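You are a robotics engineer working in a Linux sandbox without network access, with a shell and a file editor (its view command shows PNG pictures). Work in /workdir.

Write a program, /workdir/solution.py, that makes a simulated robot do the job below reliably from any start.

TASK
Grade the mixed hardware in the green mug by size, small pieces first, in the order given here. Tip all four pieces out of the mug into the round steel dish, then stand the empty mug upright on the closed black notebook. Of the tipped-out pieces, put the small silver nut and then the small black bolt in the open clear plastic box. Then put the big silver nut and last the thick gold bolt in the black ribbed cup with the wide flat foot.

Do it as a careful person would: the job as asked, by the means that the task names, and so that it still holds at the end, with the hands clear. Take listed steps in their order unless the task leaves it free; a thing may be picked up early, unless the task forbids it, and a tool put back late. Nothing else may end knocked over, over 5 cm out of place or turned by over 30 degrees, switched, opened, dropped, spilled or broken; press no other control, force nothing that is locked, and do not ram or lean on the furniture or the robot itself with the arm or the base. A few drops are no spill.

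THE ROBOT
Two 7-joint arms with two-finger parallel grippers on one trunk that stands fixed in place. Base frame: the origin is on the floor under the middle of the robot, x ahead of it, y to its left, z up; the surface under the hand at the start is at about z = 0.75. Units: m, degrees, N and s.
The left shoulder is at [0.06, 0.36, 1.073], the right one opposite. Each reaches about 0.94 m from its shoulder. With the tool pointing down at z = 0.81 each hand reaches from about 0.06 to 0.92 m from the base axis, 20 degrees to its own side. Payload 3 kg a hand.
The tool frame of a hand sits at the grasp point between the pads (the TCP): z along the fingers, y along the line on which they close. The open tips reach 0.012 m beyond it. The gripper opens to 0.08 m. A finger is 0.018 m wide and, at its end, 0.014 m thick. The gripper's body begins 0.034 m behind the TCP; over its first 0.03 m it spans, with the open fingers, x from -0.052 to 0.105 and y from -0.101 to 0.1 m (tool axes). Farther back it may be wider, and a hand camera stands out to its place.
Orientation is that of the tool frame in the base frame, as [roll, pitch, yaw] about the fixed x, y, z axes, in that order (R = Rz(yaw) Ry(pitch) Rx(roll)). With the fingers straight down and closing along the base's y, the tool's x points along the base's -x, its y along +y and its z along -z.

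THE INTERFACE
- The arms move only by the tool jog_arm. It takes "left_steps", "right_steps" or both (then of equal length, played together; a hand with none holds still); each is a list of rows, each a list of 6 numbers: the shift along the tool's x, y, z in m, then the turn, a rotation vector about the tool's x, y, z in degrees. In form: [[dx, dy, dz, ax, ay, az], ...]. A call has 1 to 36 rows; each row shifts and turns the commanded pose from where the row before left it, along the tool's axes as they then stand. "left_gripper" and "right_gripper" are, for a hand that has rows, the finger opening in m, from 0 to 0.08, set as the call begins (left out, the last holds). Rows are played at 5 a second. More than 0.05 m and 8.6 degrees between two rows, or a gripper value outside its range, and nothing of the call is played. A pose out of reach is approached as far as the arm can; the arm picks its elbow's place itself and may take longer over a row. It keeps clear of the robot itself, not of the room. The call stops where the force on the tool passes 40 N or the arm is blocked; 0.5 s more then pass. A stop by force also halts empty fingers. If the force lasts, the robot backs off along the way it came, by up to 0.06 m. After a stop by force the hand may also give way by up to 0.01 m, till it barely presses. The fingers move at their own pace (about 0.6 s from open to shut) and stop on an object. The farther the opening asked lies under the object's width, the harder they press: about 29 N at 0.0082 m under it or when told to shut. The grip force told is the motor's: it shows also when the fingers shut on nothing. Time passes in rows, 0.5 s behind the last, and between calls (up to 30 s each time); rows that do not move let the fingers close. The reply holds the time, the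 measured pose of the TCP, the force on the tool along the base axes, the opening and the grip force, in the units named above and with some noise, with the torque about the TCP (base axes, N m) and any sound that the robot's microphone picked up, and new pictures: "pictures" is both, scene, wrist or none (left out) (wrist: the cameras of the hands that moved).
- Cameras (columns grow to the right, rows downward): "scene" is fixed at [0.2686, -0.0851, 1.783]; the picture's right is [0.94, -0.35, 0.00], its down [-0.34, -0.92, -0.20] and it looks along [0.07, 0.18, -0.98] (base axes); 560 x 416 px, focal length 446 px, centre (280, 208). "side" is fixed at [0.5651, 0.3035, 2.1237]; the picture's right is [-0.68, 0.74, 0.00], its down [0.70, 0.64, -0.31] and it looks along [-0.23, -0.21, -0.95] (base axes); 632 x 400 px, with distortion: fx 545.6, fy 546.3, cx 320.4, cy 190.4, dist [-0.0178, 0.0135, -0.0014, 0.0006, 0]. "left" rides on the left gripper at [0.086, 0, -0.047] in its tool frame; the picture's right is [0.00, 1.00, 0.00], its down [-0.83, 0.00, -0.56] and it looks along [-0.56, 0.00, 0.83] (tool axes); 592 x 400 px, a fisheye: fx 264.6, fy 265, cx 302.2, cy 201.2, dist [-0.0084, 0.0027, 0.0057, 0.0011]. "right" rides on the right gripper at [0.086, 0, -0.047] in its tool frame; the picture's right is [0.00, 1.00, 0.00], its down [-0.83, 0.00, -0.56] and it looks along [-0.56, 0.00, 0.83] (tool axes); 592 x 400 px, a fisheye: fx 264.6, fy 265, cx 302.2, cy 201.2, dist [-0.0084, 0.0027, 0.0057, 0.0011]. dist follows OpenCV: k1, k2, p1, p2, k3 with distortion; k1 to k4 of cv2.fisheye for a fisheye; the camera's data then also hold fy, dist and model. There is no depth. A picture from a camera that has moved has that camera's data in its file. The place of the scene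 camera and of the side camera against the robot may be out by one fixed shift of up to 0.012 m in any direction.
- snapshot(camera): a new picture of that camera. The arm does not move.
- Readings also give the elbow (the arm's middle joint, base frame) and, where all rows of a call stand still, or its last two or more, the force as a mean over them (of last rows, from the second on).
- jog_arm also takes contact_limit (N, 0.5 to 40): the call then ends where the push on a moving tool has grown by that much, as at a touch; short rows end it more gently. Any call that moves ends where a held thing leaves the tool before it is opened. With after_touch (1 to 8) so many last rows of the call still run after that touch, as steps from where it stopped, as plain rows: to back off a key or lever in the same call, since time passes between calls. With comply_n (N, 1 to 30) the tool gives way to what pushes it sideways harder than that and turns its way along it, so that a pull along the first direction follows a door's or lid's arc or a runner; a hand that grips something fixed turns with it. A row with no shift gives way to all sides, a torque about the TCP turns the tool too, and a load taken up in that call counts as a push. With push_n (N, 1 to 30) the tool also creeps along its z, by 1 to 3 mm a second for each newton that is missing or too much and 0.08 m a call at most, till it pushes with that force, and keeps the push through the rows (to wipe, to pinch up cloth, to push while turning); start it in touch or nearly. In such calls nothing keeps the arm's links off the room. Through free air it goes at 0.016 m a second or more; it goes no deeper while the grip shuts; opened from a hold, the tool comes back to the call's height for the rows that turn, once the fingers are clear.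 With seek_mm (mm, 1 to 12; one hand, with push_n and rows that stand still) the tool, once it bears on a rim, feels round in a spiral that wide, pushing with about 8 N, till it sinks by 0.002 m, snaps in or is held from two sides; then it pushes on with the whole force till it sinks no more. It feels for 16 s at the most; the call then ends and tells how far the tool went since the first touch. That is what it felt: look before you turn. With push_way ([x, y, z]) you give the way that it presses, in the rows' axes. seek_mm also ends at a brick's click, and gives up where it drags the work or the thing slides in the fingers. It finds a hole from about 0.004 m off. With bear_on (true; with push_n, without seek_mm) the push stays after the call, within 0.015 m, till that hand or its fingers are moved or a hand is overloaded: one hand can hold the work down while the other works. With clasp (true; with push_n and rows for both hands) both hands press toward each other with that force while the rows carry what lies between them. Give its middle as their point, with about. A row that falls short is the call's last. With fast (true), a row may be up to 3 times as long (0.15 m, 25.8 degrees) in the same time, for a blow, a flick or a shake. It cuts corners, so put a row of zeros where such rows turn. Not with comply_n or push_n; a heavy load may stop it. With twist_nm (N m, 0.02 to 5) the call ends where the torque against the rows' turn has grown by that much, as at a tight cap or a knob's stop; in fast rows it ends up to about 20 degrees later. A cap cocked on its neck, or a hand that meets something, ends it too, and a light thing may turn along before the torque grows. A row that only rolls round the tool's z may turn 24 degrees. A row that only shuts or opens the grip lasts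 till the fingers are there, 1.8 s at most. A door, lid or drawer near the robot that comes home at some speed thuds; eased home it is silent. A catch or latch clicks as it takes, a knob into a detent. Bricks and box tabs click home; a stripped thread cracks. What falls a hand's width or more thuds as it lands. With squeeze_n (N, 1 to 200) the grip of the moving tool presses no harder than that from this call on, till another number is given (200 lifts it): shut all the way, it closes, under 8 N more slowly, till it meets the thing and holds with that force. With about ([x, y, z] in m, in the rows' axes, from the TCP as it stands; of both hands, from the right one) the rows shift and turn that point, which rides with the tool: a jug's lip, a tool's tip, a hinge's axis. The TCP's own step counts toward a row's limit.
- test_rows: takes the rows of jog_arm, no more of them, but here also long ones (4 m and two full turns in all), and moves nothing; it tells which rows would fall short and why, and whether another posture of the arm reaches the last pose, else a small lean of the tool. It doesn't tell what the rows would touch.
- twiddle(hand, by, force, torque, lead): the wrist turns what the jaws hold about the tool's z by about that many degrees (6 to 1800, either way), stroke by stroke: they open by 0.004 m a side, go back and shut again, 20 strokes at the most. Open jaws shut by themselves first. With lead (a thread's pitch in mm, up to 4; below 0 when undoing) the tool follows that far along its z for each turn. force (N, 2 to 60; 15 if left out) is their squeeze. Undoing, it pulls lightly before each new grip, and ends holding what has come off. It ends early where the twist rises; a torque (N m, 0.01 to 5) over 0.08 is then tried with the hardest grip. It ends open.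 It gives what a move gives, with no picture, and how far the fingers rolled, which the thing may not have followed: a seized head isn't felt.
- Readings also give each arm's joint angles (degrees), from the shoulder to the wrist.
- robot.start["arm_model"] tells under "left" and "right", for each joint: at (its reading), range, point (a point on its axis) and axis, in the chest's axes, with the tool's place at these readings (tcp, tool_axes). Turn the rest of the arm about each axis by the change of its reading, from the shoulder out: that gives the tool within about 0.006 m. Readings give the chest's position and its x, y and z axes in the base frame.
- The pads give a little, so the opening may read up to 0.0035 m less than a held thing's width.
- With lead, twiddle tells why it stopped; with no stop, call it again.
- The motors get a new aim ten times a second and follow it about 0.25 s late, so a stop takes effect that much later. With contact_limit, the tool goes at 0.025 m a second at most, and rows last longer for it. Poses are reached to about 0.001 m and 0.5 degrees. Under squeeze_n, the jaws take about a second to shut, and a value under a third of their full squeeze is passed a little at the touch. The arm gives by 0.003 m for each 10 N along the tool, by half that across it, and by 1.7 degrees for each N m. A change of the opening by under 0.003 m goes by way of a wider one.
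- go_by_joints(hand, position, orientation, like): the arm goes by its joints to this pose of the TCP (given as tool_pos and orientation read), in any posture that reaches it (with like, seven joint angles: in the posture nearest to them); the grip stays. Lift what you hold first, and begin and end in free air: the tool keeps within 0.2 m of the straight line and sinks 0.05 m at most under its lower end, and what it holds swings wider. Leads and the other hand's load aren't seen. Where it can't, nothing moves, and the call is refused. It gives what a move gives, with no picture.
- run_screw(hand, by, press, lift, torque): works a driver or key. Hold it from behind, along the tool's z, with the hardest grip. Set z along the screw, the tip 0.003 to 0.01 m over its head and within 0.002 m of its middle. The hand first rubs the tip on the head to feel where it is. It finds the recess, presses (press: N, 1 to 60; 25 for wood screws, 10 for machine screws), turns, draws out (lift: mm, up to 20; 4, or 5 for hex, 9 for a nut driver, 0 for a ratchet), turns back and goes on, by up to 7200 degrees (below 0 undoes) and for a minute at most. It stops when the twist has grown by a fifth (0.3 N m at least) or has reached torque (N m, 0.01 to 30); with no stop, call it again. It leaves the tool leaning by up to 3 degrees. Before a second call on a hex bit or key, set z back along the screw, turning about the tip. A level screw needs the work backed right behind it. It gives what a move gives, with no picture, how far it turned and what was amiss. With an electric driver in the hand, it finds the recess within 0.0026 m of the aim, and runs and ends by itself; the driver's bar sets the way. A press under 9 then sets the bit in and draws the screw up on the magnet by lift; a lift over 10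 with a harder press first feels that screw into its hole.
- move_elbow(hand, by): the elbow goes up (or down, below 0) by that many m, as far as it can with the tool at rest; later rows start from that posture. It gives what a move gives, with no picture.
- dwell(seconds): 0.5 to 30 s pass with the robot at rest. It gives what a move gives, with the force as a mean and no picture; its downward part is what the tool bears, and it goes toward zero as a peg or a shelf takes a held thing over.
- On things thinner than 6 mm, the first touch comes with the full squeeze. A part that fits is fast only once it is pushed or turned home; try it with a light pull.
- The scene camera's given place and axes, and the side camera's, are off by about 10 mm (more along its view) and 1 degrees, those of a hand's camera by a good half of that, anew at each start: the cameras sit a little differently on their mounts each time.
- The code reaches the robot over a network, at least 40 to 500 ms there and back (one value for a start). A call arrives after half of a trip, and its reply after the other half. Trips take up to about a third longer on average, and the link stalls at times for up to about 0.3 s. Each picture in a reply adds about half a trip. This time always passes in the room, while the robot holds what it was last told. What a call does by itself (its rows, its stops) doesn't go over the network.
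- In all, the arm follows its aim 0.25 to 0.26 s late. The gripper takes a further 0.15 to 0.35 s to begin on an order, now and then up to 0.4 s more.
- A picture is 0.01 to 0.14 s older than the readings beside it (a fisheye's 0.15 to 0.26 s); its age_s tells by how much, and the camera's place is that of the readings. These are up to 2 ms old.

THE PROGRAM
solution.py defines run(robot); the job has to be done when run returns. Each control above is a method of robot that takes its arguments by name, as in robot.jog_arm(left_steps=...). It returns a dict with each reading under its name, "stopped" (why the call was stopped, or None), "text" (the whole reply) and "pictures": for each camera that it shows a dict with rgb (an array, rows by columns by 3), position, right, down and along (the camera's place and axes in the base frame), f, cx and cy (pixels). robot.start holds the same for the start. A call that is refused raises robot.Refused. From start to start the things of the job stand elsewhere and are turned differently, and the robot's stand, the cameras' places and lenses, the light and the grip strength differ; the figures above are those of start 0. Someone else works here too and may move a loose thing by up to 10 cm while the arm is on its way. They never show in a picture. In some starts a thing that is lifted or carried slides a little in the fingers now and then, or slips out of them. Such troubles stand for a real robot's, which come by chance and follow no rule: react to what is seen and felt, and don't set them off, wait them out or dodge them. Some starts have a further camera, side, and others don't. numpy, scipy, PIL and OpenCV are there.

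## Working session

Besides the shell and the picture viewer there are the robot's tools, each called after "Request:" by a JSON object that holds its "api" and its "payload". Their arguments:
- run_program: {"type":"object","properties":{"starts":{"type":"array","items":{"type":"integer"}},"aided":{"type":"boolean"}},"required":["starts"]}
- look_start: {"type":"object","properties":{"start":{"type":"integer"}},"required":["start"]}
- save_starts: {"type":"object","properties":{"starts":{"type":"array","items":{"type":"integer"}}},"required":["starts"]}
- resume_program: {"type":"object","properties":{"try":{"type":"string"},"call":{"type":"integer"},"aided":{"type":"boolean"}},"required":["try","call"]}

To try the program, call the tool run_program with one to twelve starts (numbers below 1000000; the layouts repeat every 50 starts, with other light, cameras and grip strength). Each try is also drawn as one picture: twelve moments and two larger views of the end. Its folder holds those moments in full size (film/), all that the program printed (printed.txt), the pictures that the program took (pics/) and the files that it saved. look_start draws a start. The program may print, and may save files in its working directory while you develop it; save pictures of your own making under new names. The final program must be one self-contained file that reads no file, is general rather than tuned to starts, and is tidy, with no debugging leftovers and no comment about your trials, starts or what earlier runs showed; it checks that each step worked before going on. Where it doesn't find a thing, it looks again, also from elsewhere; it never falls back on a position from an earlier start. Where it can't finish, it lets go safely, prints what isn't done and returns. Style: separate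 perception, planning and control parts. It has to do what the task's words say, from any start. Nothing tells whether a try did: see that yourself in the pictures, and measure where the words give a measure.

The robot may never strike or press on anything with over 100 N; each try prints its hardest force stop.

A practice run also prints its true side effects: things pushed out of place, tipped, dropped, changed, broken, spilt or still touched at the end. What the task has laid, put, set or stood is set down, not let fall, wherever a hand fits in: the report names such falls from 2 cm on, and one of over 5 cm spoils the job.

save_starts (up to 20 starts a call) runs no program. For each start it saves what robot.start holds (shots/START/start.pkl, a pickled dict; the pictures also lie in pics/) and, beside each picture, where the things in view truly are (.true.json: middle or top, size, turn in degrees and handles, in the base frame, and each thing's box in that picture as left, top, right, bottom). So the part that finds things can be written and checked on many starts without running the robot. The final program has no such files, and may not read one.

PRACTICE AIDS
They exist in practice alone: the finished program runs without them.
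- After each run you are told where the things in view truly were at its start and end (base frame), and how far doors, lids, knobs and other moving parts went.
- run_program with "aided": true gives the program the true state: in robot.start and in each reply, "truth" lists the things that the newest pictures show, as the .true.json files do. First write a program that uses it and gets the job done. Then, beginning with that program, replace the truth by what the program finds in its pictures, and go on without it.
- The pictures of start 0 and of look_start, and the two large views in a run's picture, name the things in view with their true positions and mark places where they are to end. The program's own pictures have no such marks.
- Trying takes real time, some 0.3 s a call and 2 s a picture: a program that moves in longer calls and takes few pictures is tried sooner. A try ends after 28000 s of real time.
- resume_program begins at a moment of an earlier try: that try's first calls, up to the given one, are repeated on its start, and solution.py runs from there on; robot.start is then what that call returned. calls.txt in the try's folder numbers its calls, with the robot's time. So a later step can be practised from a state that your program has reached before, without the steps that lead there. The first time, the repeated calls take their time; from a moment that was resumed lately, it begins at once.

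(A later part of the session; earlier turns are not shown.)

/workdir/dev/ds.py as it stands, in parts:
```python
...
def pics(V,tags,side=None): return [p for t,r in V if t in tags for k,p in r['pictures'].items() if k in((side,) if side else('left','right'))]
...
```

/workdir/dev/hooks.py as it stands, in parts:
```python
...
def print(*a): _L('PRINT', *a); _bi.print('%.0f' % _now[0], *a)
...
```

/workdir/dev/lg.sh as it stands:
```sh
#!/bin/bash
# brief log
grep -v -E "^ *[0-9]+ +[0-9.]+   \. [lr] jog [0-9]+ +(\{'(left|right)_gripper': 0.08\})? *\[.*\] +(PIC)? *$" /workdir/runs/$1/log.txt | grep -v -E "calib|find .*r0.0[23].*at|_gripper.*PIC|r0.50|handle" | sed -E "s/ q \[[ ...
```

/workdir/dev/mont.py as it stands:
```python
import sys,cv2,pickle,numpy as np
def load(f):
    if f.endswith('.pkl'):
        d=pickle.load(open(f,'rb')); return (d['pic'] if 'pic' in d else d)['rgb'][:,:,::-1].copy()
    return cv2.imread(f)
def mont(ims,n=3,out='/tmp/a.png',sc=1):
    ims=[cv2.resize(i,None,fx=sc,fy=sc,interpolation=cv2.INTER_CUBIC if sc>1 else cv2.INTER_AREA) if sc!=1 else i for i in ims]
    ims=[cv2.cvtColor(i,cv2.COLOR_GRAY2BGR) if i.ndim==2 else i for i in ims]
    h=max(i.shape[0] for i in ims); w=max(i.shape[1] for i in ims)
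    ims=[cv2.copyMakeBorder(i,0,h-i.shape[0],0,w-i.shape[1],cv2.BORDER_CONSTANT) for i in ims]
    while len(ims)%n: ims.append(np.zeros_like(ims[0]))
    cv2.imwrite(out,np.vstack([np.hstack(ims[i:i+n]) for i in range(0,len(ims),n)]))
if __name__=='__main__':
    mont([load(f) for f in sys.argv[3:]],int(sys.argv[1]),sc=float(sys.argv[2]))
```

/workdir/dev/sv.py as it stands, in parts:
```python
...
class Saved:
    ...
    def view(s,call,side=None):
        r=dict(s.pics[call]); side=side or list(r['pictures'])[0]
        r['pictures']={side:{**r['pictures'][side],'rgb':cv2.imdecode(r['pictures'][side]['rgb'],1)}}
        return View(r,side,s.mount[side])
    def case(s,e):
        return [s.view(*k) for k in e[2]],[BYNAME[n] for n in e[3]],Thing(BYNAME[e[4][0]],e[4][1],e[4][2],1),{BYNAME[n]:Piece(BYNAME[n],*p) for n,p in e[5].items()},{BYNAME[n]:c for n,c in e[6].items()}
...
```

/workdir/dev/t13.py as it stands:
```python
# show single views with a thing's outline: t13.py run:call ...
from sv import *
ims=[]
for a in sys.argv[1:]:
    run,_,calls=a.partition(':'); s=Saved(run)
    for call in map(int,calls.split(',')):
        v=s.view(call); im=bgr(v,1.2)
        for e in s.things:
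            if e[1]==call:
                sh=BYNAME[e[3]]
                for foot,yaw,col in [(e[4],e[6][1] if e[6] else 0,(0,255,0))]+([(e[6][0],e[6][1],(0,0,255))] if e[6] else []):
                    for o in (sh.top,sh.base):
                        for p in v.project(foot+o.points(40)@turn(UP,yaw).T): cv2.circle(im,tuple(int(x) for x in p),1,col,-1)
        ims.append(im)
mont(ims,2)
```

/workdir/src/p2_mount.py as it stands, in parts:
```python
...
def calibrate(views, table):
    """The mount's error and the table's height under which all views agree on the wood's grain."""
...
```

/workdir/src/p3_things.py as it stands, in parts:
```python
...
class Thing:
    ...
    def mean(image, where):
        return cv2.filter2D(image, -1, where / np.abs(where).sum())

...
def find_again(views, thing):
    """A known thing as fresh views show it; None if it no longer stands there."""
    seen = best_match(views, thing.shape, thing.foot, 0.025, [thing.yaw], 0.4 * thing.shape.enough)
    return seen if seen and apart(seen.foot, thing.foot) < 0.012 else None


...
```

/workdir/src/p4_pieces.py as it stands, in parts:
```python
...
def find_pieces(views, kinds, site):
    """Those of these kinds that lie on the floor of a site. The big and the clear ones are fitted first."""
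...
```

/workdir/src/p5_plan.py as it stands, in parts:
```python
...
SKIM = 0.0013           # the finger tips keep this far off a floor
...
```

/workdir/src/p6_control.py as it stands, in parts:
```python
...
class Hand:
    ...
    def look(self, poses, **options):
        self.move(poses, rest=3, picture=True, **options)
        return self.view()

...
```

View /tmp/a.png

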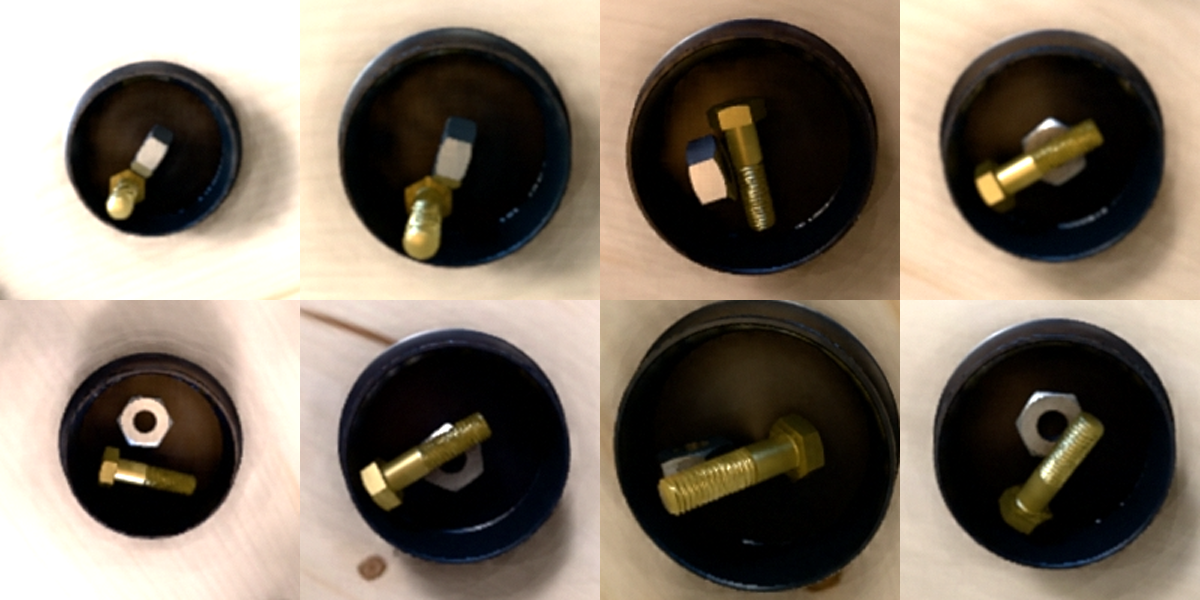

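Request:
{"api": "run_program", "payload": {"starts": [12,13,14,15,16,17,18,19], "aided": true}}

```text
start 12: the program ran to its end; ended at 417 s after 111 calls; force stops 0; side effects: none; picture: runs/016_start12/film.png
truly, at the start (base frame, m): mug middle [0.35, -0.298, 0.797], turned -90.0 degrees; steel parts dish middle [0.308, -0.096, 0.771], turned -143.0 degrees; notebook middle [0.6, -0.201, 0.756], turned 77.0 degrees; spares box middle [0.303, 0.219, 0.78], turned -129.0 degrees; short five-millimetre bolt middle [0.331, -0.289, 0.76], turned -85.0 degrees; ten-millimetre nut middle [0.346, -0.262, 0.761], turned -90.0 degrees; ribbed end cap middle [0.491, 0.055, 0.762], turned -126.0 degrees; short eight-millimetre bolt middle [0.371, -0.284, 0.762], turned -90.0 degrees; big silver bolt middle [0.55, -0.4, 0.771], turned -78.0 degrees; big silver nut middle [0.55, -0.4, 0.765], turned -78.0 degrees; yellow bolt middle [0.515, -0.34, 0.768], turned -78.0 degrees; yellow nut middle [0.515, -0.34, 0.764], turned -78.0 degrees; soldering iron middle [0.644, -0.615, 0.793], turned -90.0 degrees; green circuit board middle [0.63, -0.5, 0.76], turned -82.0 degrees; vented controller lid middle [0.559, 0.228, 0.784], turned -61.0 degrees; small black pot middle [0.839, 0.023, 0.767], turned -90.0 degrees
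truly, at the end (base frame, m): mug middle [0.588, -0.206, 0.81], turned -138.0 degrees; steel parts dish middle [0.308, -0.096, 0.771], turned -142.0 degrees; notebook middle [0.6, -0.201, 0.756], turned 77.0 degrees; spares box middle [0.303, 0.219, 0.78], turned -129.0 degrees; short five-millimetre bolt middle [0.325, 0.236, 0.757], turned 161.0 degrees; ten-millimetre nut middle [0.491, 0.055, 0.758], turned 85.0 degrees; ribbed end cap middle [0.491, 0.055, 0.762], turned -126.0 degrees; short eight-millimetre bolt middle [0.491, 0.057, 0.766], turned -36.0 degrees; big silver bolt middle [0.55, -0.4, 0.771], turned -78.0 degrees; big silver nut middle [0.55, -0.4, 0.765], turned -78.0 degrees; yellow bolt middle [0.515, -0.34, 0.768], turned -78.0 degrees; yellow nut middle [0.515, -0.34, 0.764], turned -78.0 degrees; soldering iron middle [0.644, -0.615, 0.793], turned -90.0 degrees; green circuit board middle [0.63, -0.5, 0.76], turned -82.0 degrees; black controller box cord middle [0.667, 0.478, 0.764]; controller plug middle [0.768, 0.6, 0.88], turned -90.0 degrees
truly, parts that move: controller power button slides from 0 (shut) to 2 (open) mm: -0 at the start, -0 to -0 on the way, -0 at the end; touch pad slides from 0 (shut) to 1 (open) mm: -0 at the start, -0 to -0 on the way, -0 at the end

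start 13: the program ran to its end; ended at 375 s after 97 calls; force stops 0; side effects: none; picture: runs/016_start13/film.png
truly, at the start (base frame, m): mug middle [0.35, -0.248, 0.797], turned -90.0 degrees; steel parts dish middle [0.287, -0.001, 0.771], turned 179.0 degrees; notebook middle [0.586, -0.102, 0.756], turned 5.0 degrees; spares box middle [0.38, 0.212, 0.78], turned -107.0 degrees; short five-millimetre bolt middle [0.331, -0.239, 0.76], turned -85.0 degrees; ten-millimetre nut middle [0.346, -0.212, 0.761], turned -90.0 degrees; ribbed end cap middle [0.737, 0.151, 0.762], turned 89.0 degrees; short eight-millimetre bolt middle [0.371, -0.234, 0.762], turned -90.0 degrees; big silver bolt middle [0.55, -0.35, 0.771], turned -78.0 degrees; big silver nut middle [0.55, -0.35, 0.765], turned -78.0 degrees; green circuit board middle [0.63, -0.45, 0.76], turned -82.0 degrees; soldering iron middle [0.644, -0.565, 0.793], turned -90.0 degrees; yellow bolt middle [0.515, -0.29, 0.768], turned -78.0 degrees; yellow nut middle [0.515, -0.29, 0.764], turned -78.0 degrees; soldering iron rest middle [0.65, -0.565, 0.778], turned -90.0 degrees; solder reel middle [0.765, -0.49, 0.762], turned -80.0 degrees
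truly, at the end (base frame, m): mug middle [0.577, -0.111, 0.81], turned -133.0 degrees; steel parts dish middle [0.287, -0.001, 0.771], turned 179.0 degrees; notebook middle [0.586, -0.102, 0.756], turned 5.0 degrees; six-millimetre nut middle [0.384, 0.21, 0.756], turned -108.0 degrees; spares box middle [0.381, 0.211, 0.78], turned -106.0 degrees; short five-millimetre bolt middle [0.375, 0.184, 0.757], turned 82.0 degrees; ten-millimetre nut middle [0.741, 0.149, 0.758], turned 105.0 degrees; ribbed end cap middle [0.737, 0.151, 0.762], turned 89.0 degrees; short eight-millimetre bolt middle [0.734, 0.155, 0.766], turned -19.0 degrees; soldering iron middle [0.644, -0.565, 0.793], turned -90.0 degrees; big silver bolt middle [0.55, -0.35, 0.771], turned -78.0 degrees; big silver nut middle [0.55, -0.35, 0.765], turned -78.0 degrees; yellow bolt middle [0.515, -0.29, 0.768], turned -78.0 degrees; yellow nut middle [0.515, -0.29, 0.764], turned -78.0 degrees; green circuit board middle [0.63, -0.45, 0.76], turned -82.0 degrees; soldering iron cord middle [0.581, -0.651, 0.757]
truly, parts that move: controller power button slides from 0 (shut) to 2 (open) mm: -0 at the start, -0 to -0 on the way, -0 at the end

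start 14: the program ran to its end; ended at 465 s after 125 calls; force stops 0; side effects: none; picture: runs/016_start14/film.png
truly, at the start (base frame, m): mug middle [0.4, -0.248, 0.797], turned -90.0 degrees; steel parts dish middle [0.453, 0.04, 0.771], turned -25.0 degrees; notebook middle [0.63, -0.185, 0.756], turned -89.0 degrees; spares box middle [0.384, 0.359, 0.78], turned 168.0 degrees; ten-millimetre nut middle [0.396, -0.212, 0.761], turned -90.0 degrees; ribbed end cap middle [0.716, 0.034, 0.762], turned -140.0 degrees; short eight-millimetre bolt middle [0.421, -0.234, 0.762], turned -90.0 degrees; big silver bolt middle [0.6, -0.35, 0.771], turned -78.0 degrees; vented controller lid middle [0.609, 0.278, 0.784], turned -61.0 degrees; big silver nut middle [0.6, -0.35, 0.765], turned -78.0 degrees; yellow bolt middle [0.565, -0.29, 0.768], turned -78.0 degrees; yellow nut middle [0.565, -0.29, 0.764], turned -78.0 degrees; black controller box middle [0.616, 0.281, 0.766], turned -69.0 degrees; soldering iron middle [0.694, -0.565, 0.793], turned -90.0 degrees
truly, at the end (base frame, m): mug middle [0.616, -0.198, 0.81], turned -138.0 degrees; steel parts dish middle [0.453, 0.04, 0.771], turned -25.0 degrees; notebook middle [0.63, -0.185, 0.756], turned -89.0 degrees; spares box middle [0.384, 0.359, 0.78], turned 168.0 degrees; ten-millimetre nut middle [0.718, 0.034, 0.758], turned 93.0 degrees; ribbed end cap middle [0.716, 0.034, 0.762], turned -140.0 degrees; short eight-millimetre bolt middle [0.721, 0.03, 0.766], turned 153.0 degrees; soldering iron middle [0.694, -0.565, 0.793], turned -90.0 degrees; big silver bolt middle [0.6, -0.35, 0.771], turned -78.0 degrees; big silver nut middle [0.6, -0.35, 0.765], turned -78.0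 degrees; yellow bolt middle [0.565, -0.29, 0.768], turned -78.0 degrees; yellow nut middle [0.565, -0.29, 0.764], turned -78.0 degrees; vented controller lid middle [0.609, 0.278, 0.784], turned -61.0 degrees; soldering iron cord middle [0.631, -0.651, 0.757]; green circuit board middle [0.68, -0.45, 0.76], turned -82.0 degrees
truly, parts that move: controller power button slides from 0 (shut) to 2 (open) mm: -0 at the start, -0 to -0 on the way, -0 at the end; touch pad slides from 0 (shut) to 1 (open) mm: -0 at the start, -0 to -0 on the way, -0 at the end

start 15: the program ran to its end; ended at 376 s after 97 calls; force stops 0; side effects: none; picture: runs/016_start15/film.png
truly, at the start (base frame, m): mug middle [0.35, -0.248, 0.797], turned -90.0 degrees; steel parts dish middle [0.305, -0.047, 0.771], turned 125.0 degrees; notebook middle [0.564, -0.034, 0.756], turned 5.0 degrees; spares box middle [0.358, 0.298, 0.78], turned 133.0 degrees; short five-millimetre bolt middle [0.331, -0.239, 0.76], turned -85.0 degrees; ten-millimetre nut middle [0.346, -0.212, 0.761], turned -90.0 degrees; ribbed end cap middle [0.746, 0.044, 0.762], turned 103.0 degrees; short eight-millimetre bolt middle [0.371, -0.234, 0.762], turned -90.0 degrees; soldering iron middle [0.644, -0.565, 0.793], turned -90.0 degrees; big silver bolt middle [0.55, -0.35, 0.771], turned -78.0 degrees; big silver nut middle [0.55, -0.35, 0.765], turned -78.0 degrees; green circuit board middle [0.63, -0.45, 0.76], turned -82.0 degrees; small black pot middle [0.839, 0.073, 0.767], turned -90.0 degrees; yellow bolt middle [0.515, -0.29, 0.768], turned -78.0 degrees; yellow nut middle [0.515, -0.29, 0.764], turned -78.0 degrees; vented controller lid middle [0.559, 0.278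, 0.784], turned -61.0 degrees
truly, at the end (base frame, m): mug middle [0.558, -0.047, 0.81], turned -124.0 degrees; steel parts dish middle [0.305, -0.047, 0.771], turned 125.0 degrees; notebook middle [0.564, -0.034, 0.756], turned 5.0 degrees; spares box middle [0.358, 0.298, 0.78], turned 133.0 degrees; ten-millimetre nut middle [0.746, 0.044, 0.758], turned 95.0 degrees; ribbed end cap middle [0.746, 0.044, 0.762], turned 103.0 degrees; short eight-millimetre bolt middle [0.739, 0.045, 0.766], turned -22.0 degrees; soldering iron middle [0.644, -0.565, 0.793], turned -90.0 degrees; big silver bolt middle [0.55, -0.35, 0.771], turned -78.0 degrees; big silver nut middle [0.55, -0.35, 0.765], turned -78.0 degrees; yellow bolt middle [0.515, -0.29, 0.768], turned -78.0 degrees; yellow nut middle [0.515, -0.29, 0.764], turned -78.0 degrees; green circuit board middle [0.63, -0.45, 0.76], turned -82.0 degrees; soldering iron cord middle [0.581, -0.651, 0.757]; vented controller lid middle [0.559, 0.278, 0.784], turned -61.0 degrees; long six-millimetre bolt middle [0.645, 0.463, 0.754], turned 110.0 degrees
truly, parts that move: controller power button slides from 0 (shut) to 2 (open) mm: -0 at the start, -0 to -0 on the way, -0 at the end; ctrl key slides from 0 (shut) to 1 (open) mm: -0 at the start, -0 to -0 on the way, -0 at the end; touch pad slides from 0 (shut) to 1 (open) mm: -0 at the start, -0 to -0 on the way, -0 at the end

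start 16: the program ran to its end; ended at 403 s after 107 calls; force stops 0; side effects: none; picture: runs/016_start16/film.png
truly, at the start (base frame, m): mug middle [0.55, -0.248, 0.797], turned -90.0 degrees; steel parts dish middle [0.557, 0.048, 0.771], turned 86.0 degrees; notebook middle [0.803, -0.13, 0.756], turned -14.0 degrees; spares box middle [0.552, 0.385, 0.78], turned 25.0 degrees; ten-millimetre nut middle [0.546, -0.212, 0.761], turned -90.0 degrees; ribbed end cap middle [0.695, 0.098, 0.762], turned -15.0 degrees; short eight-millimetre bolt middle [0.571, -0.234, 0.762], turned -90.0 degrees; yellow bolt middle [0.715, -0.29, 0.768], turned -78.0 degrees; yellow nut middle [0.715, -0.29, 0.764], turned -78.0 degrees; big silver bolt middle [0.75, -0.35, 0.771], turned -78.0 degrees; big silver nut middle [0.75, -0.35, 0.765], turned -78.0 degrees
truly, at the end (base frame, m): mug middle [0.791, -0.142, 0.81], turned -138.0 degrees; steel parts dish middle [0.557, 0.048, 0.771], turned 86.0 degrees; notebook middle [0.803, -0.13, 0.756], turned -14.0 degrees; six-millimetre nut middle [0.549, 0.383, 0.756], turned 80.0 degrees; spares box middle [0.552, 0.385, 0.78], turned 25.0 degrees; short five-millimetre bolt middle [0.576, 0.397, 0.757], turned -88.0 degrees; ten-millimetre nut middle [0.687, 0.095, 0.762], turned -175.0 degrees; ribbed end cap middle [0.695, 0.098, 0.762], turned -15.0 degrees; short eight-millimetre bolt middle [0.699, 0.103, 0.759], turned -15.0 degrees
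truly, parts that move: touch pad slides from 0 (shut) to 1 (open) mm: -0 at the start, -0 to -0 on the way, -0 at the end; controller power button slides from 0 (shut) to 2 (open) mm: -0 at the start, -0 to -0 on the way, -0 at the end

start 17: the program ran to its end; ended at 764 s after 222 calls; force stops 0; side effects: none; picture: runs/016_start17/film.png
truly, at the start (base frame, m): mug middle [0.35, -0.248, 0.797], turned -90.0 degrees; steel parts dish middle [0.363, -0.022, 0.771], turned -2.0 degrees; notebook middle [0.627, -0.17, 0.756], turned -175.0 degrees; spares box middle [0.313, 0.222, 0.78], turned -46.0 degrees; short five-millimetre bolt middle [0.331, -0.239, 0.76], turned -85.0 degrees; ten-millimetre nut middle [0.346, -0.212, 0.761], turned -90.0 degrees; ribbed end cap middle [0.534, 0.077, 0.762], turned 96.0 degrees; short eight-millimetre bolt middle [0.371, -0.234, 0.762], turned -90.0 degrees; soldering iron middle [0.644, -0.565, 0.793], turned -90.0 degrees; big silver bolt middle [0.55, -0.35, 0.771], turned -78.0 degrees; big silver nut middle [0.55, -0.35, 0.765], turned -78.0 degrees; green circuit board middle [0.63, -0.45, 0.76], turned -82.0 degrees; yellow bolt middle [0.515, -0.29, 0.768], turned -78.0 degrees; yellow nut middle [0.515, -0.29, 0.764], turned -78.0 degrees; soldering iron rest middle [0.65, -0.565, 0.778], turned -90.0 degrees; soldering iron cord middle [0.581, -0.651, 0.757]
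truly, at the end (base frame, m): mug middle [0.614, -0.177, 0.81], turned -140.0 degrees; steel parts dish middle [0.361, -0.017, 0.771], turned -11.0 degrees; notebook middle [0.627, -0.17, 0.756], turned -175.0 degrees; six-millimetre nut middle [0.332, 0.201, 0.759], turned -47.0 degrees; spares box middle [0.313, 0.222, 0.78], turned -46.0 degrees; short five-millimetre bolt middle [0.288, 0.221, 0.757], turned -3.0 degrees; ten-millimetre nut middle [0.52, 0.085, 0.762], turned -33.0 degrees; ribbed end cap middle [0.533, 0.077, 0.762], turned 96.0 degrees; short eight-millimetre bolt middle [0.531, 0.077, 0.768], turned -31.0 degrees; soldering iron middle [0.644, -0.565, 0.793], turned -90.0 degrees; big silver bolt middle [0.55, -0.35, 0.771], turned -78.0 degrees; big silver nut middle [0.55, -0.35, 0.765], turned -78.0 degrees; yellow bolt middle [0.515, -0.29, 0.768], turned -78.0 degrees; yellow nut middle [0.515, -0.29, 0.764], turned -78.0 degrees; green circuit board middle [0.63, -0.45, 0.76], turned -82.0 degrees; soldering iron cord middle [0.581, -0.651, 0.757]
truly, parts that move: controller power button slides from 0 (shut) to 2 (open) mm: -0 at the start, -0 to -0 on the way, -0 at the end
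324 the big silver nut is not in the black cup: the fingers have missed the big silver nut; trying again
358 the big silver nut is not in the black cup: it has slipped from the fingers; trying again
393 the big silver nut is not in the black cup: the fingers have missed the big silver nut; trying again
428 the big silver nut is not in the black cup: it has slipped from the fingers; trying again
463 the big silver nut is not in the black cup: it has slipped from the fingers; trying again
497 the big silver nut is not in the black cup: it has slipped from the fingers; trying again
533 the big silver nut is not in the black cup: the fingers have missed the big silver nut; trying again
611 the big silver nut is not in the black cup: the fingers have missed the big silver nut; trying again

start 18: the program ran to its end; ended at 360 s after 97 calls; force stops 0; side effects: none; picture: runs/016_start18/film.png
truly, at the start (base frame, m): mug middle [0.35, -0.298, 0.797], turned -90.0 degrees; steel parts dish middle [0.296, -0.084, 0.771], turned 46.0 degrees; notebook middle [0.587, -0.166, 0.756], turned -82.0 degrees; spares box middle [0.3, 0.195, 0.78], turned -94.0 degrees; short five-millimetre bolt middle [0.331, -0.289, 0.76], turned -85.0 degrees; ten-millimetre nut middle [0.346, -0.262, 0.761], turned -90.0 degrees; ribbed end cap middle [0.77, 0.122, 0.762], turned -89.0 degrees; short eight-millimetre bolt middle [0.371, -0.284, 0.762], turned -90.0 degrees; big silver bolt middle [0.55, -0.4, 0.771], turned -78.0 degrees; big silver nut middle [0.55, -0.4, 0.765], turned -78.0 degrees; yellow bolt middle [0.515, -0.34, 0.768], turned -78.0 degrees; yellow nut middle [0.515, -0.34, 0.764], turned -78.0 degrees; vented controller lid middle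 [0.559, 0.228, 0.784], turned -61.0 degrees; soldering iron middle [0.644, -0.615, 0.793], turned -90.0 degrees; green circuit board middle [0.63, -0.5, 0.76], turned -82.0 degrees; black controller box middle [0.566, 0.231, 0.766], turned -69.0 degrees
truly, at the end (base frame, m): mug middle [0.574, -0.179, 0.81], turned -136.0 degrees; steel parts dish middle [0.296, -0.084, 0.771], turned 46.0 degrees; notebook middle [0.587, -0.166, 0.756], turned -82.0 degrees; six-millimetre nut middle [0.275, 0.178, 0.759], turned -41.0 degrees; spares box middle [0.3, 0.195, 0.78], turned -94.0 degrees; short five-millimetre bolt middle [0.303, 0.212, 0.757], turned 164.0 degrees; ten-millimetre nut middle [0.767, 0.123, 0.758], turned -18.0 degrees; ribbed end cap middle [0.77, 0.122, 0.762], turned -89.0 degrees; short eight-millimetre bolt middle [0.772, 0.122, 0.766], turned 144.0 degrees; big silver bolt middle [0.55, -0.4, 0.771], turned -78.0 degrees; big silver nut middle [0.55, -0.4, 0.765], turned -78.0 degrees; yellow bolt middle [0.515, -0.34, 0.768], turned -78.0 degrees; yellow nut middle [0.515, -0.34, 0.764], turned -78.0 degrees; soldering iron middle [0.644, -0.615, 0.793], turned -90.0 degrees; green circuit board middle [0.63, -0.5, 0.76], turned -82.0 degrees; black controller box cord middle [0.667, 0.478, 0.764]
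truly, parts that move: controller power button slides from 0 (shut) to 2 (open) mm: -0 at the start, -0 to -0 on the way, -0 at the end; ctrl key slides from 0 (shut) to 1 (open) mm: -0 at the start, -0 to -0 on the way, -0 at the end

start 19: the program ran to its end; ended at 590 s after 145 calls; force stops 0; side effects: none; picture: runs/016_start19/film.png
truly, at the start (base frame, m): mug middle [0.35, -0.248, 0.797], turned -90.0 degrees; steel parts dish middle [0.303, -0.065, 0.771], turned -15.0 degrees; notebook middle [0.602, -0.118, 0.756], turned 177.0 degrees; spares box middle [0.329, 0.296, 0.78], turned 61.0 degrees; short five-millimetre bolt middle [0.331, -0.239, 0.76], turned -85.0 degrees; ten-millimetre nut middle [0.346, -0.212, 0.761], turned -90.0 degrees; ribbed end cap middle [0.509, 0.075, 0.762], turned 80.0 degrees; short eight-millimetre bolt middle [0.371, -0.234, 0.762], turned -90.0 degrees; vented controller lid middle [0.559, 0.278, 0.784], turned -61.0 degrees; black controller box middle [0.566, 0.281, 0.766], turned -69.0 degrees; yellow bolt middle [0.515, -0.29, 0.768], turned -78.0 degrees; yellow nut middle [0.515, -0.29, 0.764], turned -78.0 degrees; big silver bolt middle [0.55, -0.35, 0.771], turned -78.0 degrees; big silver nut middle [0.55, -0.35, 0.765], turned -78.0 degrees; small black pot middle [0.84, 0.073, 0.767], turned -90.0 degrees; long six-millimetre bolt middle [0.868, 0.19, 0.754], turned 143.0 degrees
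truly, at the end (base frame, m): mug middle [0.59, -0.13, 0.81], turned -132.0 degrees; steel parts dish middle [0.302, -0.066, 0.771], turned -16.0 degrees; notebook middle [0.602, -0.118, 0.756], turned 177.0 degrees; six-millimetre nut middle [0.338, 0.314, 0.756], turned 110.0 degrees; spares box middle [0.329, 0.296, 0.78], turned 61.0 degrees; short five-millimetre bolt middle [0.309, 0.276, 0.757], turned -108.0 degrees; ten-millimetre nut middle [0.509, 0.077, 0.762], turned -18.0 degrees; ribbed end cap middle [0.51, 0.077, 0.762], turned 78.0 degrees; short eight-millimetre bolt middle [0.512, 0.078, 0.775], turned -32.0 degrees; soldering iron middle [0.644, -0.565, 0.793], turned -90.0 degrees; big silver bolt middle [0.55, -0.35, 0.771], turned -78.0 degrees; big silver nut middle [0.55, -0.35, 0.765], turned -78.0 degrees; yellow bolt middle [0.515, -0.29, 0.768], turned -78.0 degrees; yellow nut middle [0.515, -0.29, 0.764], turned -78.0 degrees; green circuit board middle [0.63, -0.45, 0.76], turned -82.0 degrees; soldering iron cord middle [0.581, -0.651, 0.757]
truly, parts that move: controller power button slides from 0 (shut) to 2 (open) mm: -0 at the start, -0 to -0 on the way, -0 at the end
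163 the small silver nut is not in the clear box: the fingers have missed the small silver nut; trying again
```

```bash
cd /workdir
echo "=== 17"; dev/lg.sh 016_start17 130 | grep -v -E "silhouette|find |piece gold|g: 0.0[0-9]" | awk '$1>=88' | uniq | head -75; echo "=== 19"; dev/lg.sh 016_start19 130 | grep -v -E "silhouette|find " | tail -16
```

```text
=== 17
90 piece big nut 0.34 tilt 93 at [5.9 47.1 11.6] err [-1.1 -1.1 3.8]
90 grasp big nut firm cost 8.9 width 16.5 open 27.3 at [366.8 22.9 787.3] lean 0 0.3s
92 . l 4 c: 3.0 [366.3 22.2 800. ] w27.0 
93 . l 8 c: 3.0 [367.2 23.6 787.6] w27.0 
94 . l 3 g: 0.0 [367.8 22.1 792.5] w9.6 
95 . l 2 [367.5 22.6 793.5] w0.0 STOP2
96 PRINT the big nut is not in the black cup: it has slipped from the fingers; trying again
101 piece big nut 0.32 tilt 88 at [5.7 49.2 11.3] err [-1.3 -1. 3.6]
101 grasp big nut firm cost 3.7 width 16.1 open 27.7 at [366.9 23.6 787.3] lean 0 0.2s
103 . l 4 c: 3.0 [369.3 24. 797.7] w28.0 
104 . l 7 c: 3.0 [366.5 22.9 788.7] w28.0 
105 . l 3 g: 0.0 [366.8 22.6 793.4] w0.0 STOP3
107 PRINT the big nut is not in the black cup: the fingers have missed the big silver nut; trying again
112 piece big nut 0.37 tilt 89 at [6. 50.3 11.5] err [-1. -0.7 3.8]
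112 grasp big nut firm cost 8.5 width 16.2 open 29.4 at [367.4 22.3 787.3] lean 0 0.3s
114 . l 4 c: 3.0 [368.6 22.8 799.8] w29.8 
115 . l 8 c: 3.0 [367.3 21.4 787.2] w29.8 
116 . l 3 g: 0.0 [367.7 20. 792.3] w9.5 
117 . l 2 [366.6 21.3 794. ] w0.0 STOP2
118 PRINT the big nut is not in the black cup: it has slipped from the fingers; trying again
123 piece big nut 0.32 tilt 89 at [5.5 50.3 11.4] err [-0.5 -0.9 3.7]
123 grasp big nut firm cost 4.5 width 16.1 open 29.3 at [366.9 23.1 787.3] lean 0 0.3s
125 . l 4 c: 3.0 [366.6 22.9 799. ] w29.0 
126 . l 7 c: 3.0 [367.3 23.8 787.2] w29.0 
127 . l 3 g: 0.0 [368.1 22.8 792.5] w9.2 
128 . l 2 [366.9 22.9 796.7] w0.1 STOP2
129 PRINT the big nut is not in the black cup: it has slipped from the fingers; trying again
134 piece big nut 0.38 tilt 87 at [6.2 51.1 11.1] err [-0.8 -0.9 3.4]
134 grasp big nut firm cost 4.7 width 15.3 open 27.6 at [367.1 23.2 787.3] lean 0 0.3s
136 . l 4 c: 3.0 [367.1 23.7 797.8] w27.6 
137 . l 7 c: 3.0 [366.4 23.6 787.5] w27.6 
138 . l 3 g: 0.0 [367.1 22.6 792.3] w9.4 
139 . l 2 [366. 23.8 796.7] w0.1 STOP2
140 PRINT the big nut is not in the black cup: it has slipped from the fingers; trying again
145 piece big nut 0.37 tilt 90 at [6.1 50.7 11.5] err [-0.7 -0.5 3.8]
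145 grasp big nut firm cost 4.4 width 16.1 open 27.6 at [366.2 23.5 787.3] lean 0 0.3s
147 . l 4 c: 3.0 [366.1 24.2 797.8] w27.7 
148 . l 7 c: 3.0 [366.7 22.4 786.5] w27.7 
149 . l 3 g: 0.0 [366.1 22.8 785.9] w0.0 STOP3
151 PRINT the big nut is not in the black cup: the fingers have missed the big silver nut; trying again
156 piece big nut 0.28 tilt 85 at [30.4 47.1 10.6] err [-1.2 -0.1 2.9]
156 grasp big nut firm cost 8.7 width 13.0 open 23.3 at [388.4 24.2 787.3] lean 0 0.4s
156 grasp gold bolt firm cost 0.1 width 8.7 open 18.9 at [390.2 -12.2 777.6] lean 0 0.5s
158 . l 5 c: 3.0 [390.9 -13.3 794.4] w19.1 
159 . l 8 c: 3.0 [391.3 -12.2 777.8] w19.1 
160 . l 3 g: 0.0 [391.2 -12. 777.8] w6.8 
161 release steel dish at [-14.6 -14.9 12. ] tips 0.0 lean 0 0.2s
163 . l 12 c: 3.0 [346.1 -31.7 777.6] w6.8 STOP12
170 piece big nut 0.31 tilt 86 at [30.2 46.9 10.8] err [-1.4 -0.3 3.1]
170 grasp big nut firm cost 8.6 width 13.5 open 24.3 at [386.4 25.2 787.3] lean 0 0.3s
170 grasp big nut firm cost 8.6 width 13.5 open 24.3 at [386.4 25.2 787.3] lean 0 0.2s
172 . l 4 c: 3.0 [386.6 25. 799.8] w24.2 
173 . l 8 c: 3.0 [387. 24.2 788.3] w24.2 
174 . l 3 g: 0.0 [386.4 23. 789.4] w0.0 STOP3
176 PRINT the big nut is not in the black cup: the fingers have missed the big silver nut; trying again
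181 piece big nut 0.31 tilt 84 at [31.6 43.2 11.7] err [-1. -0.2 4. ]
181 grasp big nut cost 9.2 width 15.7 open 28.5 at [385.6 18.4 787.3] lean 0 0.3s
181 DRAG big nut (array([391.6, 26.1, 796.2]), array([-10.1, -34.6, 0. ]))
183 . l 9 c: 2.0 [392.1 26. 793.3] w0.0 STOP9
184 . l 16 push_n: 3 [380.7 -8.8 793.2] w0.0 
190 piece big nut 0.26 tilt 82 at [22.4 14. 10.9] err [-1.2 0.6 3.2]
190 grasp big nut firm cost 0.5 width 10.4 open 20.5 at [382.8 -2.4 777.6] lean 0 0.4s
192 . l 4 c: 3.0 [382.3 -2.6 795.6] w20.7 
193 . l 9 c: 3.0 [383.5 -3.1 777.2] w20.7 
194 . l 3 g: 0.0 [383.5 -3.1 777.3] w7.6 
196 release black cup at [-0.2 -0.3 16.4] tips 4.4 lean 0 0.3s
198 . l 9 c: 3.0 [533.8 77.1 770.3] w7.6 
203 piece black cup | big nut 0.31 tilt 91 at [-9.7 3.9 11. ] err [-1.1 -0.3 2.8]
208 grasp gold bolt firm cost 0.0 width 8.0 open 18.0 at [353.6 -21.8 777.6] lean 0 0.4s
210 . l 5 c: 3.0 [353.1 -21.7 795.7] w17.7 
211 . l 9 c: 3.0 [354.6 -22.2 777.3] w17.7 
212 . l 3 g: 0.0 [354. -22.6 777.5] w6.9 
214 release black cup at [0.1 -0. 31.3] tips 19.3 lean 0 0.2s
216 . l 6 c: 3.0 [533.9 74.5 785.5] w6.9 
221 piece black cup | gold bolt 0.93 tilt 144 at [-5.3 1. 18.4] err [-3.5 0.8 4.1]
=== 19
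117 . l 3 g: 0.0 [287.6 -36. 776.8] w8.0 
119 release black cup at [0. 0.1 16. ] tips 4.0 lean 0 0.3s
121 . l 9 c: 3.0 [508.9 76.1 768.9] w8.0 
122 . l 3 g: 0.012 [508.9 76.1 769. ] w12.1 
126 piece black cup | big nut 0.48 tilt 98 at [-1.4 -0.8 9.4] err [-0.8 0.2 0.7]
131 piece gold bolt 1.00 tilt 93 at [7.8 -17.3 6.5] err [-0.2 1.3 1.2]
131 grasp gold bolt firm cost 0.0 width 8.1 open 18.2 at [309.8 -81.7 777. ] lean 0 0.4s
133 . l 5 c: 3.0 [310.4 -81.9 791.3] w18.5 
134 . l 8 c: 3.0 [308.5 -81.9 776.8] w18.5 
135 . l 3 g: 0.0 [308.6 -81.9 777.1] w6.5 
137 release black cup at [0.1 -0. 31.6] tips 19.6 lean 0 0.2s
139 . l 6 c: 3.0 [509.9 77.9 785. ] w6.5 
140 . l 3 g: 0.012 [509.8 78. 785.1] w11.6 
144 piece black cup | gold bolt 0.81 tilt 77 at [3.9 2.8 10.5] err [0.7 2. -11.3]
144 piece black cup | big nut 0.30 tilt 102 at [-4.7 -7.8 11.2] err [-4.9 -7.6 2.4]
145 END
```

```bash
cd /workdir && cat > dev/t15.py <<'E'
# recalibrate with the first dish views; compare piece errors
from sv import *
for run in sys.argv[1:]:
    s=Saved(run); e=s.pieces[0]; V,K,site,F0,T=s.case(e)
    calls=[c for c in sorted(s.pics) if c<=5]
    sv=[s.view(c,'left') for c in calls if 'left' in s.pics[c]['pictures']]
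    def errs(F): return np.array([(F[k].middle-T[k])*1e3 for k in F if T[k] is not None])
    def line(tag,m,F): E=errs(F); print(run,tag,'mount',m*1e3,'mean',E.mean(0),'xy rms %.2f'%np.sqrt((E[:,:2]**2).sum(1).mean()),'scores',' '.join('%.2f'%F[k].score for k in K if k in F),flush=True)
    line('old ',s.mount['left'],F0)
    t=time.process_time(); m,tab=calibrate(sv+V,site.foot[2]); dt=time.process_time()-t
    site2=find_again(V,site) or site
    line('new %.0fs tab %.1f'%(dt,tab*1e3),m,find_pieces(V,K,site2))
E
OMP_NUM_THREADS=1 python3 dev/t15.py 016_start17 015_start4 014_start2 016_start12 > /tmp/o1 & OMP_NUM_THREADS=1 python3 dev/t15.py 014_start10 014_start0 014_start1 016_start19 >/tmp/o2; wait; cat /tmp/o1 /tmp/o2
```

```text
016_start17 old  mount [-3.4  2.2 -1.5  2.6  1.7  6.2] mean [-0.3  0.7  3.4] xy rms 1.33 scores 0.35 1.01 0.32 0.79
016_start17 new 7s tab 751.2 mount [-3.1  1.4 -1.7  0.9  0.7  4.8] mean [-0.4  0.7  1.7] xy rms 1.12 scores 0.30 1.03 0.28 0.79
015_start4 old  mount [ 3.6  0.8  9.5  0.8  3.2 -1.6] mean [ 0.1 -1.   2.3] xy rms 1.05 scores 0.60 1.05 0.63 1.02
015_start4 new 6s tab 751.3 mount [ 3.9  0.5  9.5  0.2  2.5 -2.3] mean [-0.1 -0.8  1.8] xy rms 0.90 scores 0.58 1.06 0.61 1.01
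014_start2 old  mount [ 0.8  2.7  3.2 -0.4 -5.7 -0.5] mean [-0.8 -0.3  2.6] xy rms 0.96 scores 0.40 0.97 0.30 0.85
014_start2 new 7s tab 751.2 mount [ 1.   2.3  3.2 -1.1 -6.4 -1.1] mean [-0.8 -0.1  1.8] xy rms 0.94 scores 0.39 1.00 0.29 0.87
016_start12 old  mount [-0.9 -5.6 -0.8 -1.2 -2.5  5.8] mean [1.  0.2 1.5] xy rms 1.18 scores 0.33 0.99 0.49 0.92
016_start12 new 5s tab 750.8 mount [-1.  -5.8 -0.9 -1.6 -2.4  6.1] mean [0.9 0.3 1. ] xy rms 1.08 scores 0.34 1.01 0.50 0.94
014_start10 old  mount [ 3.   8.1  4.7 -2.5  6.6 12.5] mean [-0.5 -0.5  1.7] xy rms 0.78 scores 0.43 1.02 0.45 0.90
014_start10 new 8s tab 750.8 mount [ 3.1  7.9  4.6 -2.8  6.2 12.5] mean [-0.5 -0.5  1.1] xy rms 0.78 scores 0.43 1.04 0.46 0.89
014_start0 old  mount [-5.4  3.6 -9.3  3.5 -4.  -8.7] mean [-0.7 -0.1  0.4] xy rms 0.95 scores 0.58 0.94 0.46 0.91
014_start0 new 7s tab 750.8 mount [-5.5  3.9 -9.3  4.3 -4.  -7.6] mean [-0.8 -0.1  0.8] xy rms 0.95 scores 0.61 0.96 0.47 0.93
014_start1 old  mount [-2.9  2.9 -5.8  4.2  7.3 -2.9] mean [0.6 0.9 0.4] xy rms 1.19 scores 0.34 0.95 0.48 1.04
014_start1 new 8s tab 750.4 mount [-2.8  3.  -5.5  4.2  6.7 -3.6] mean [0.6 0.7 0.3] xy rms 1.09 scores 0.33 0.92 0.45 1.01
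016_start19 old  mount [-2.1  1.1 -3.4  2.4  7.2  3.6] mean [-0.6  1.   0.9] xy rms 1.24 scores 0.55 1.08 0.32 1.02
016_start19 new 7s tab 750.4 mount [-1.9  1.  -3.3  1.8  6.8  1.9] mean [-0.6  1.1  0.7] xy rms 1.26 scores 0.52 1.07 0.31 1.00
```

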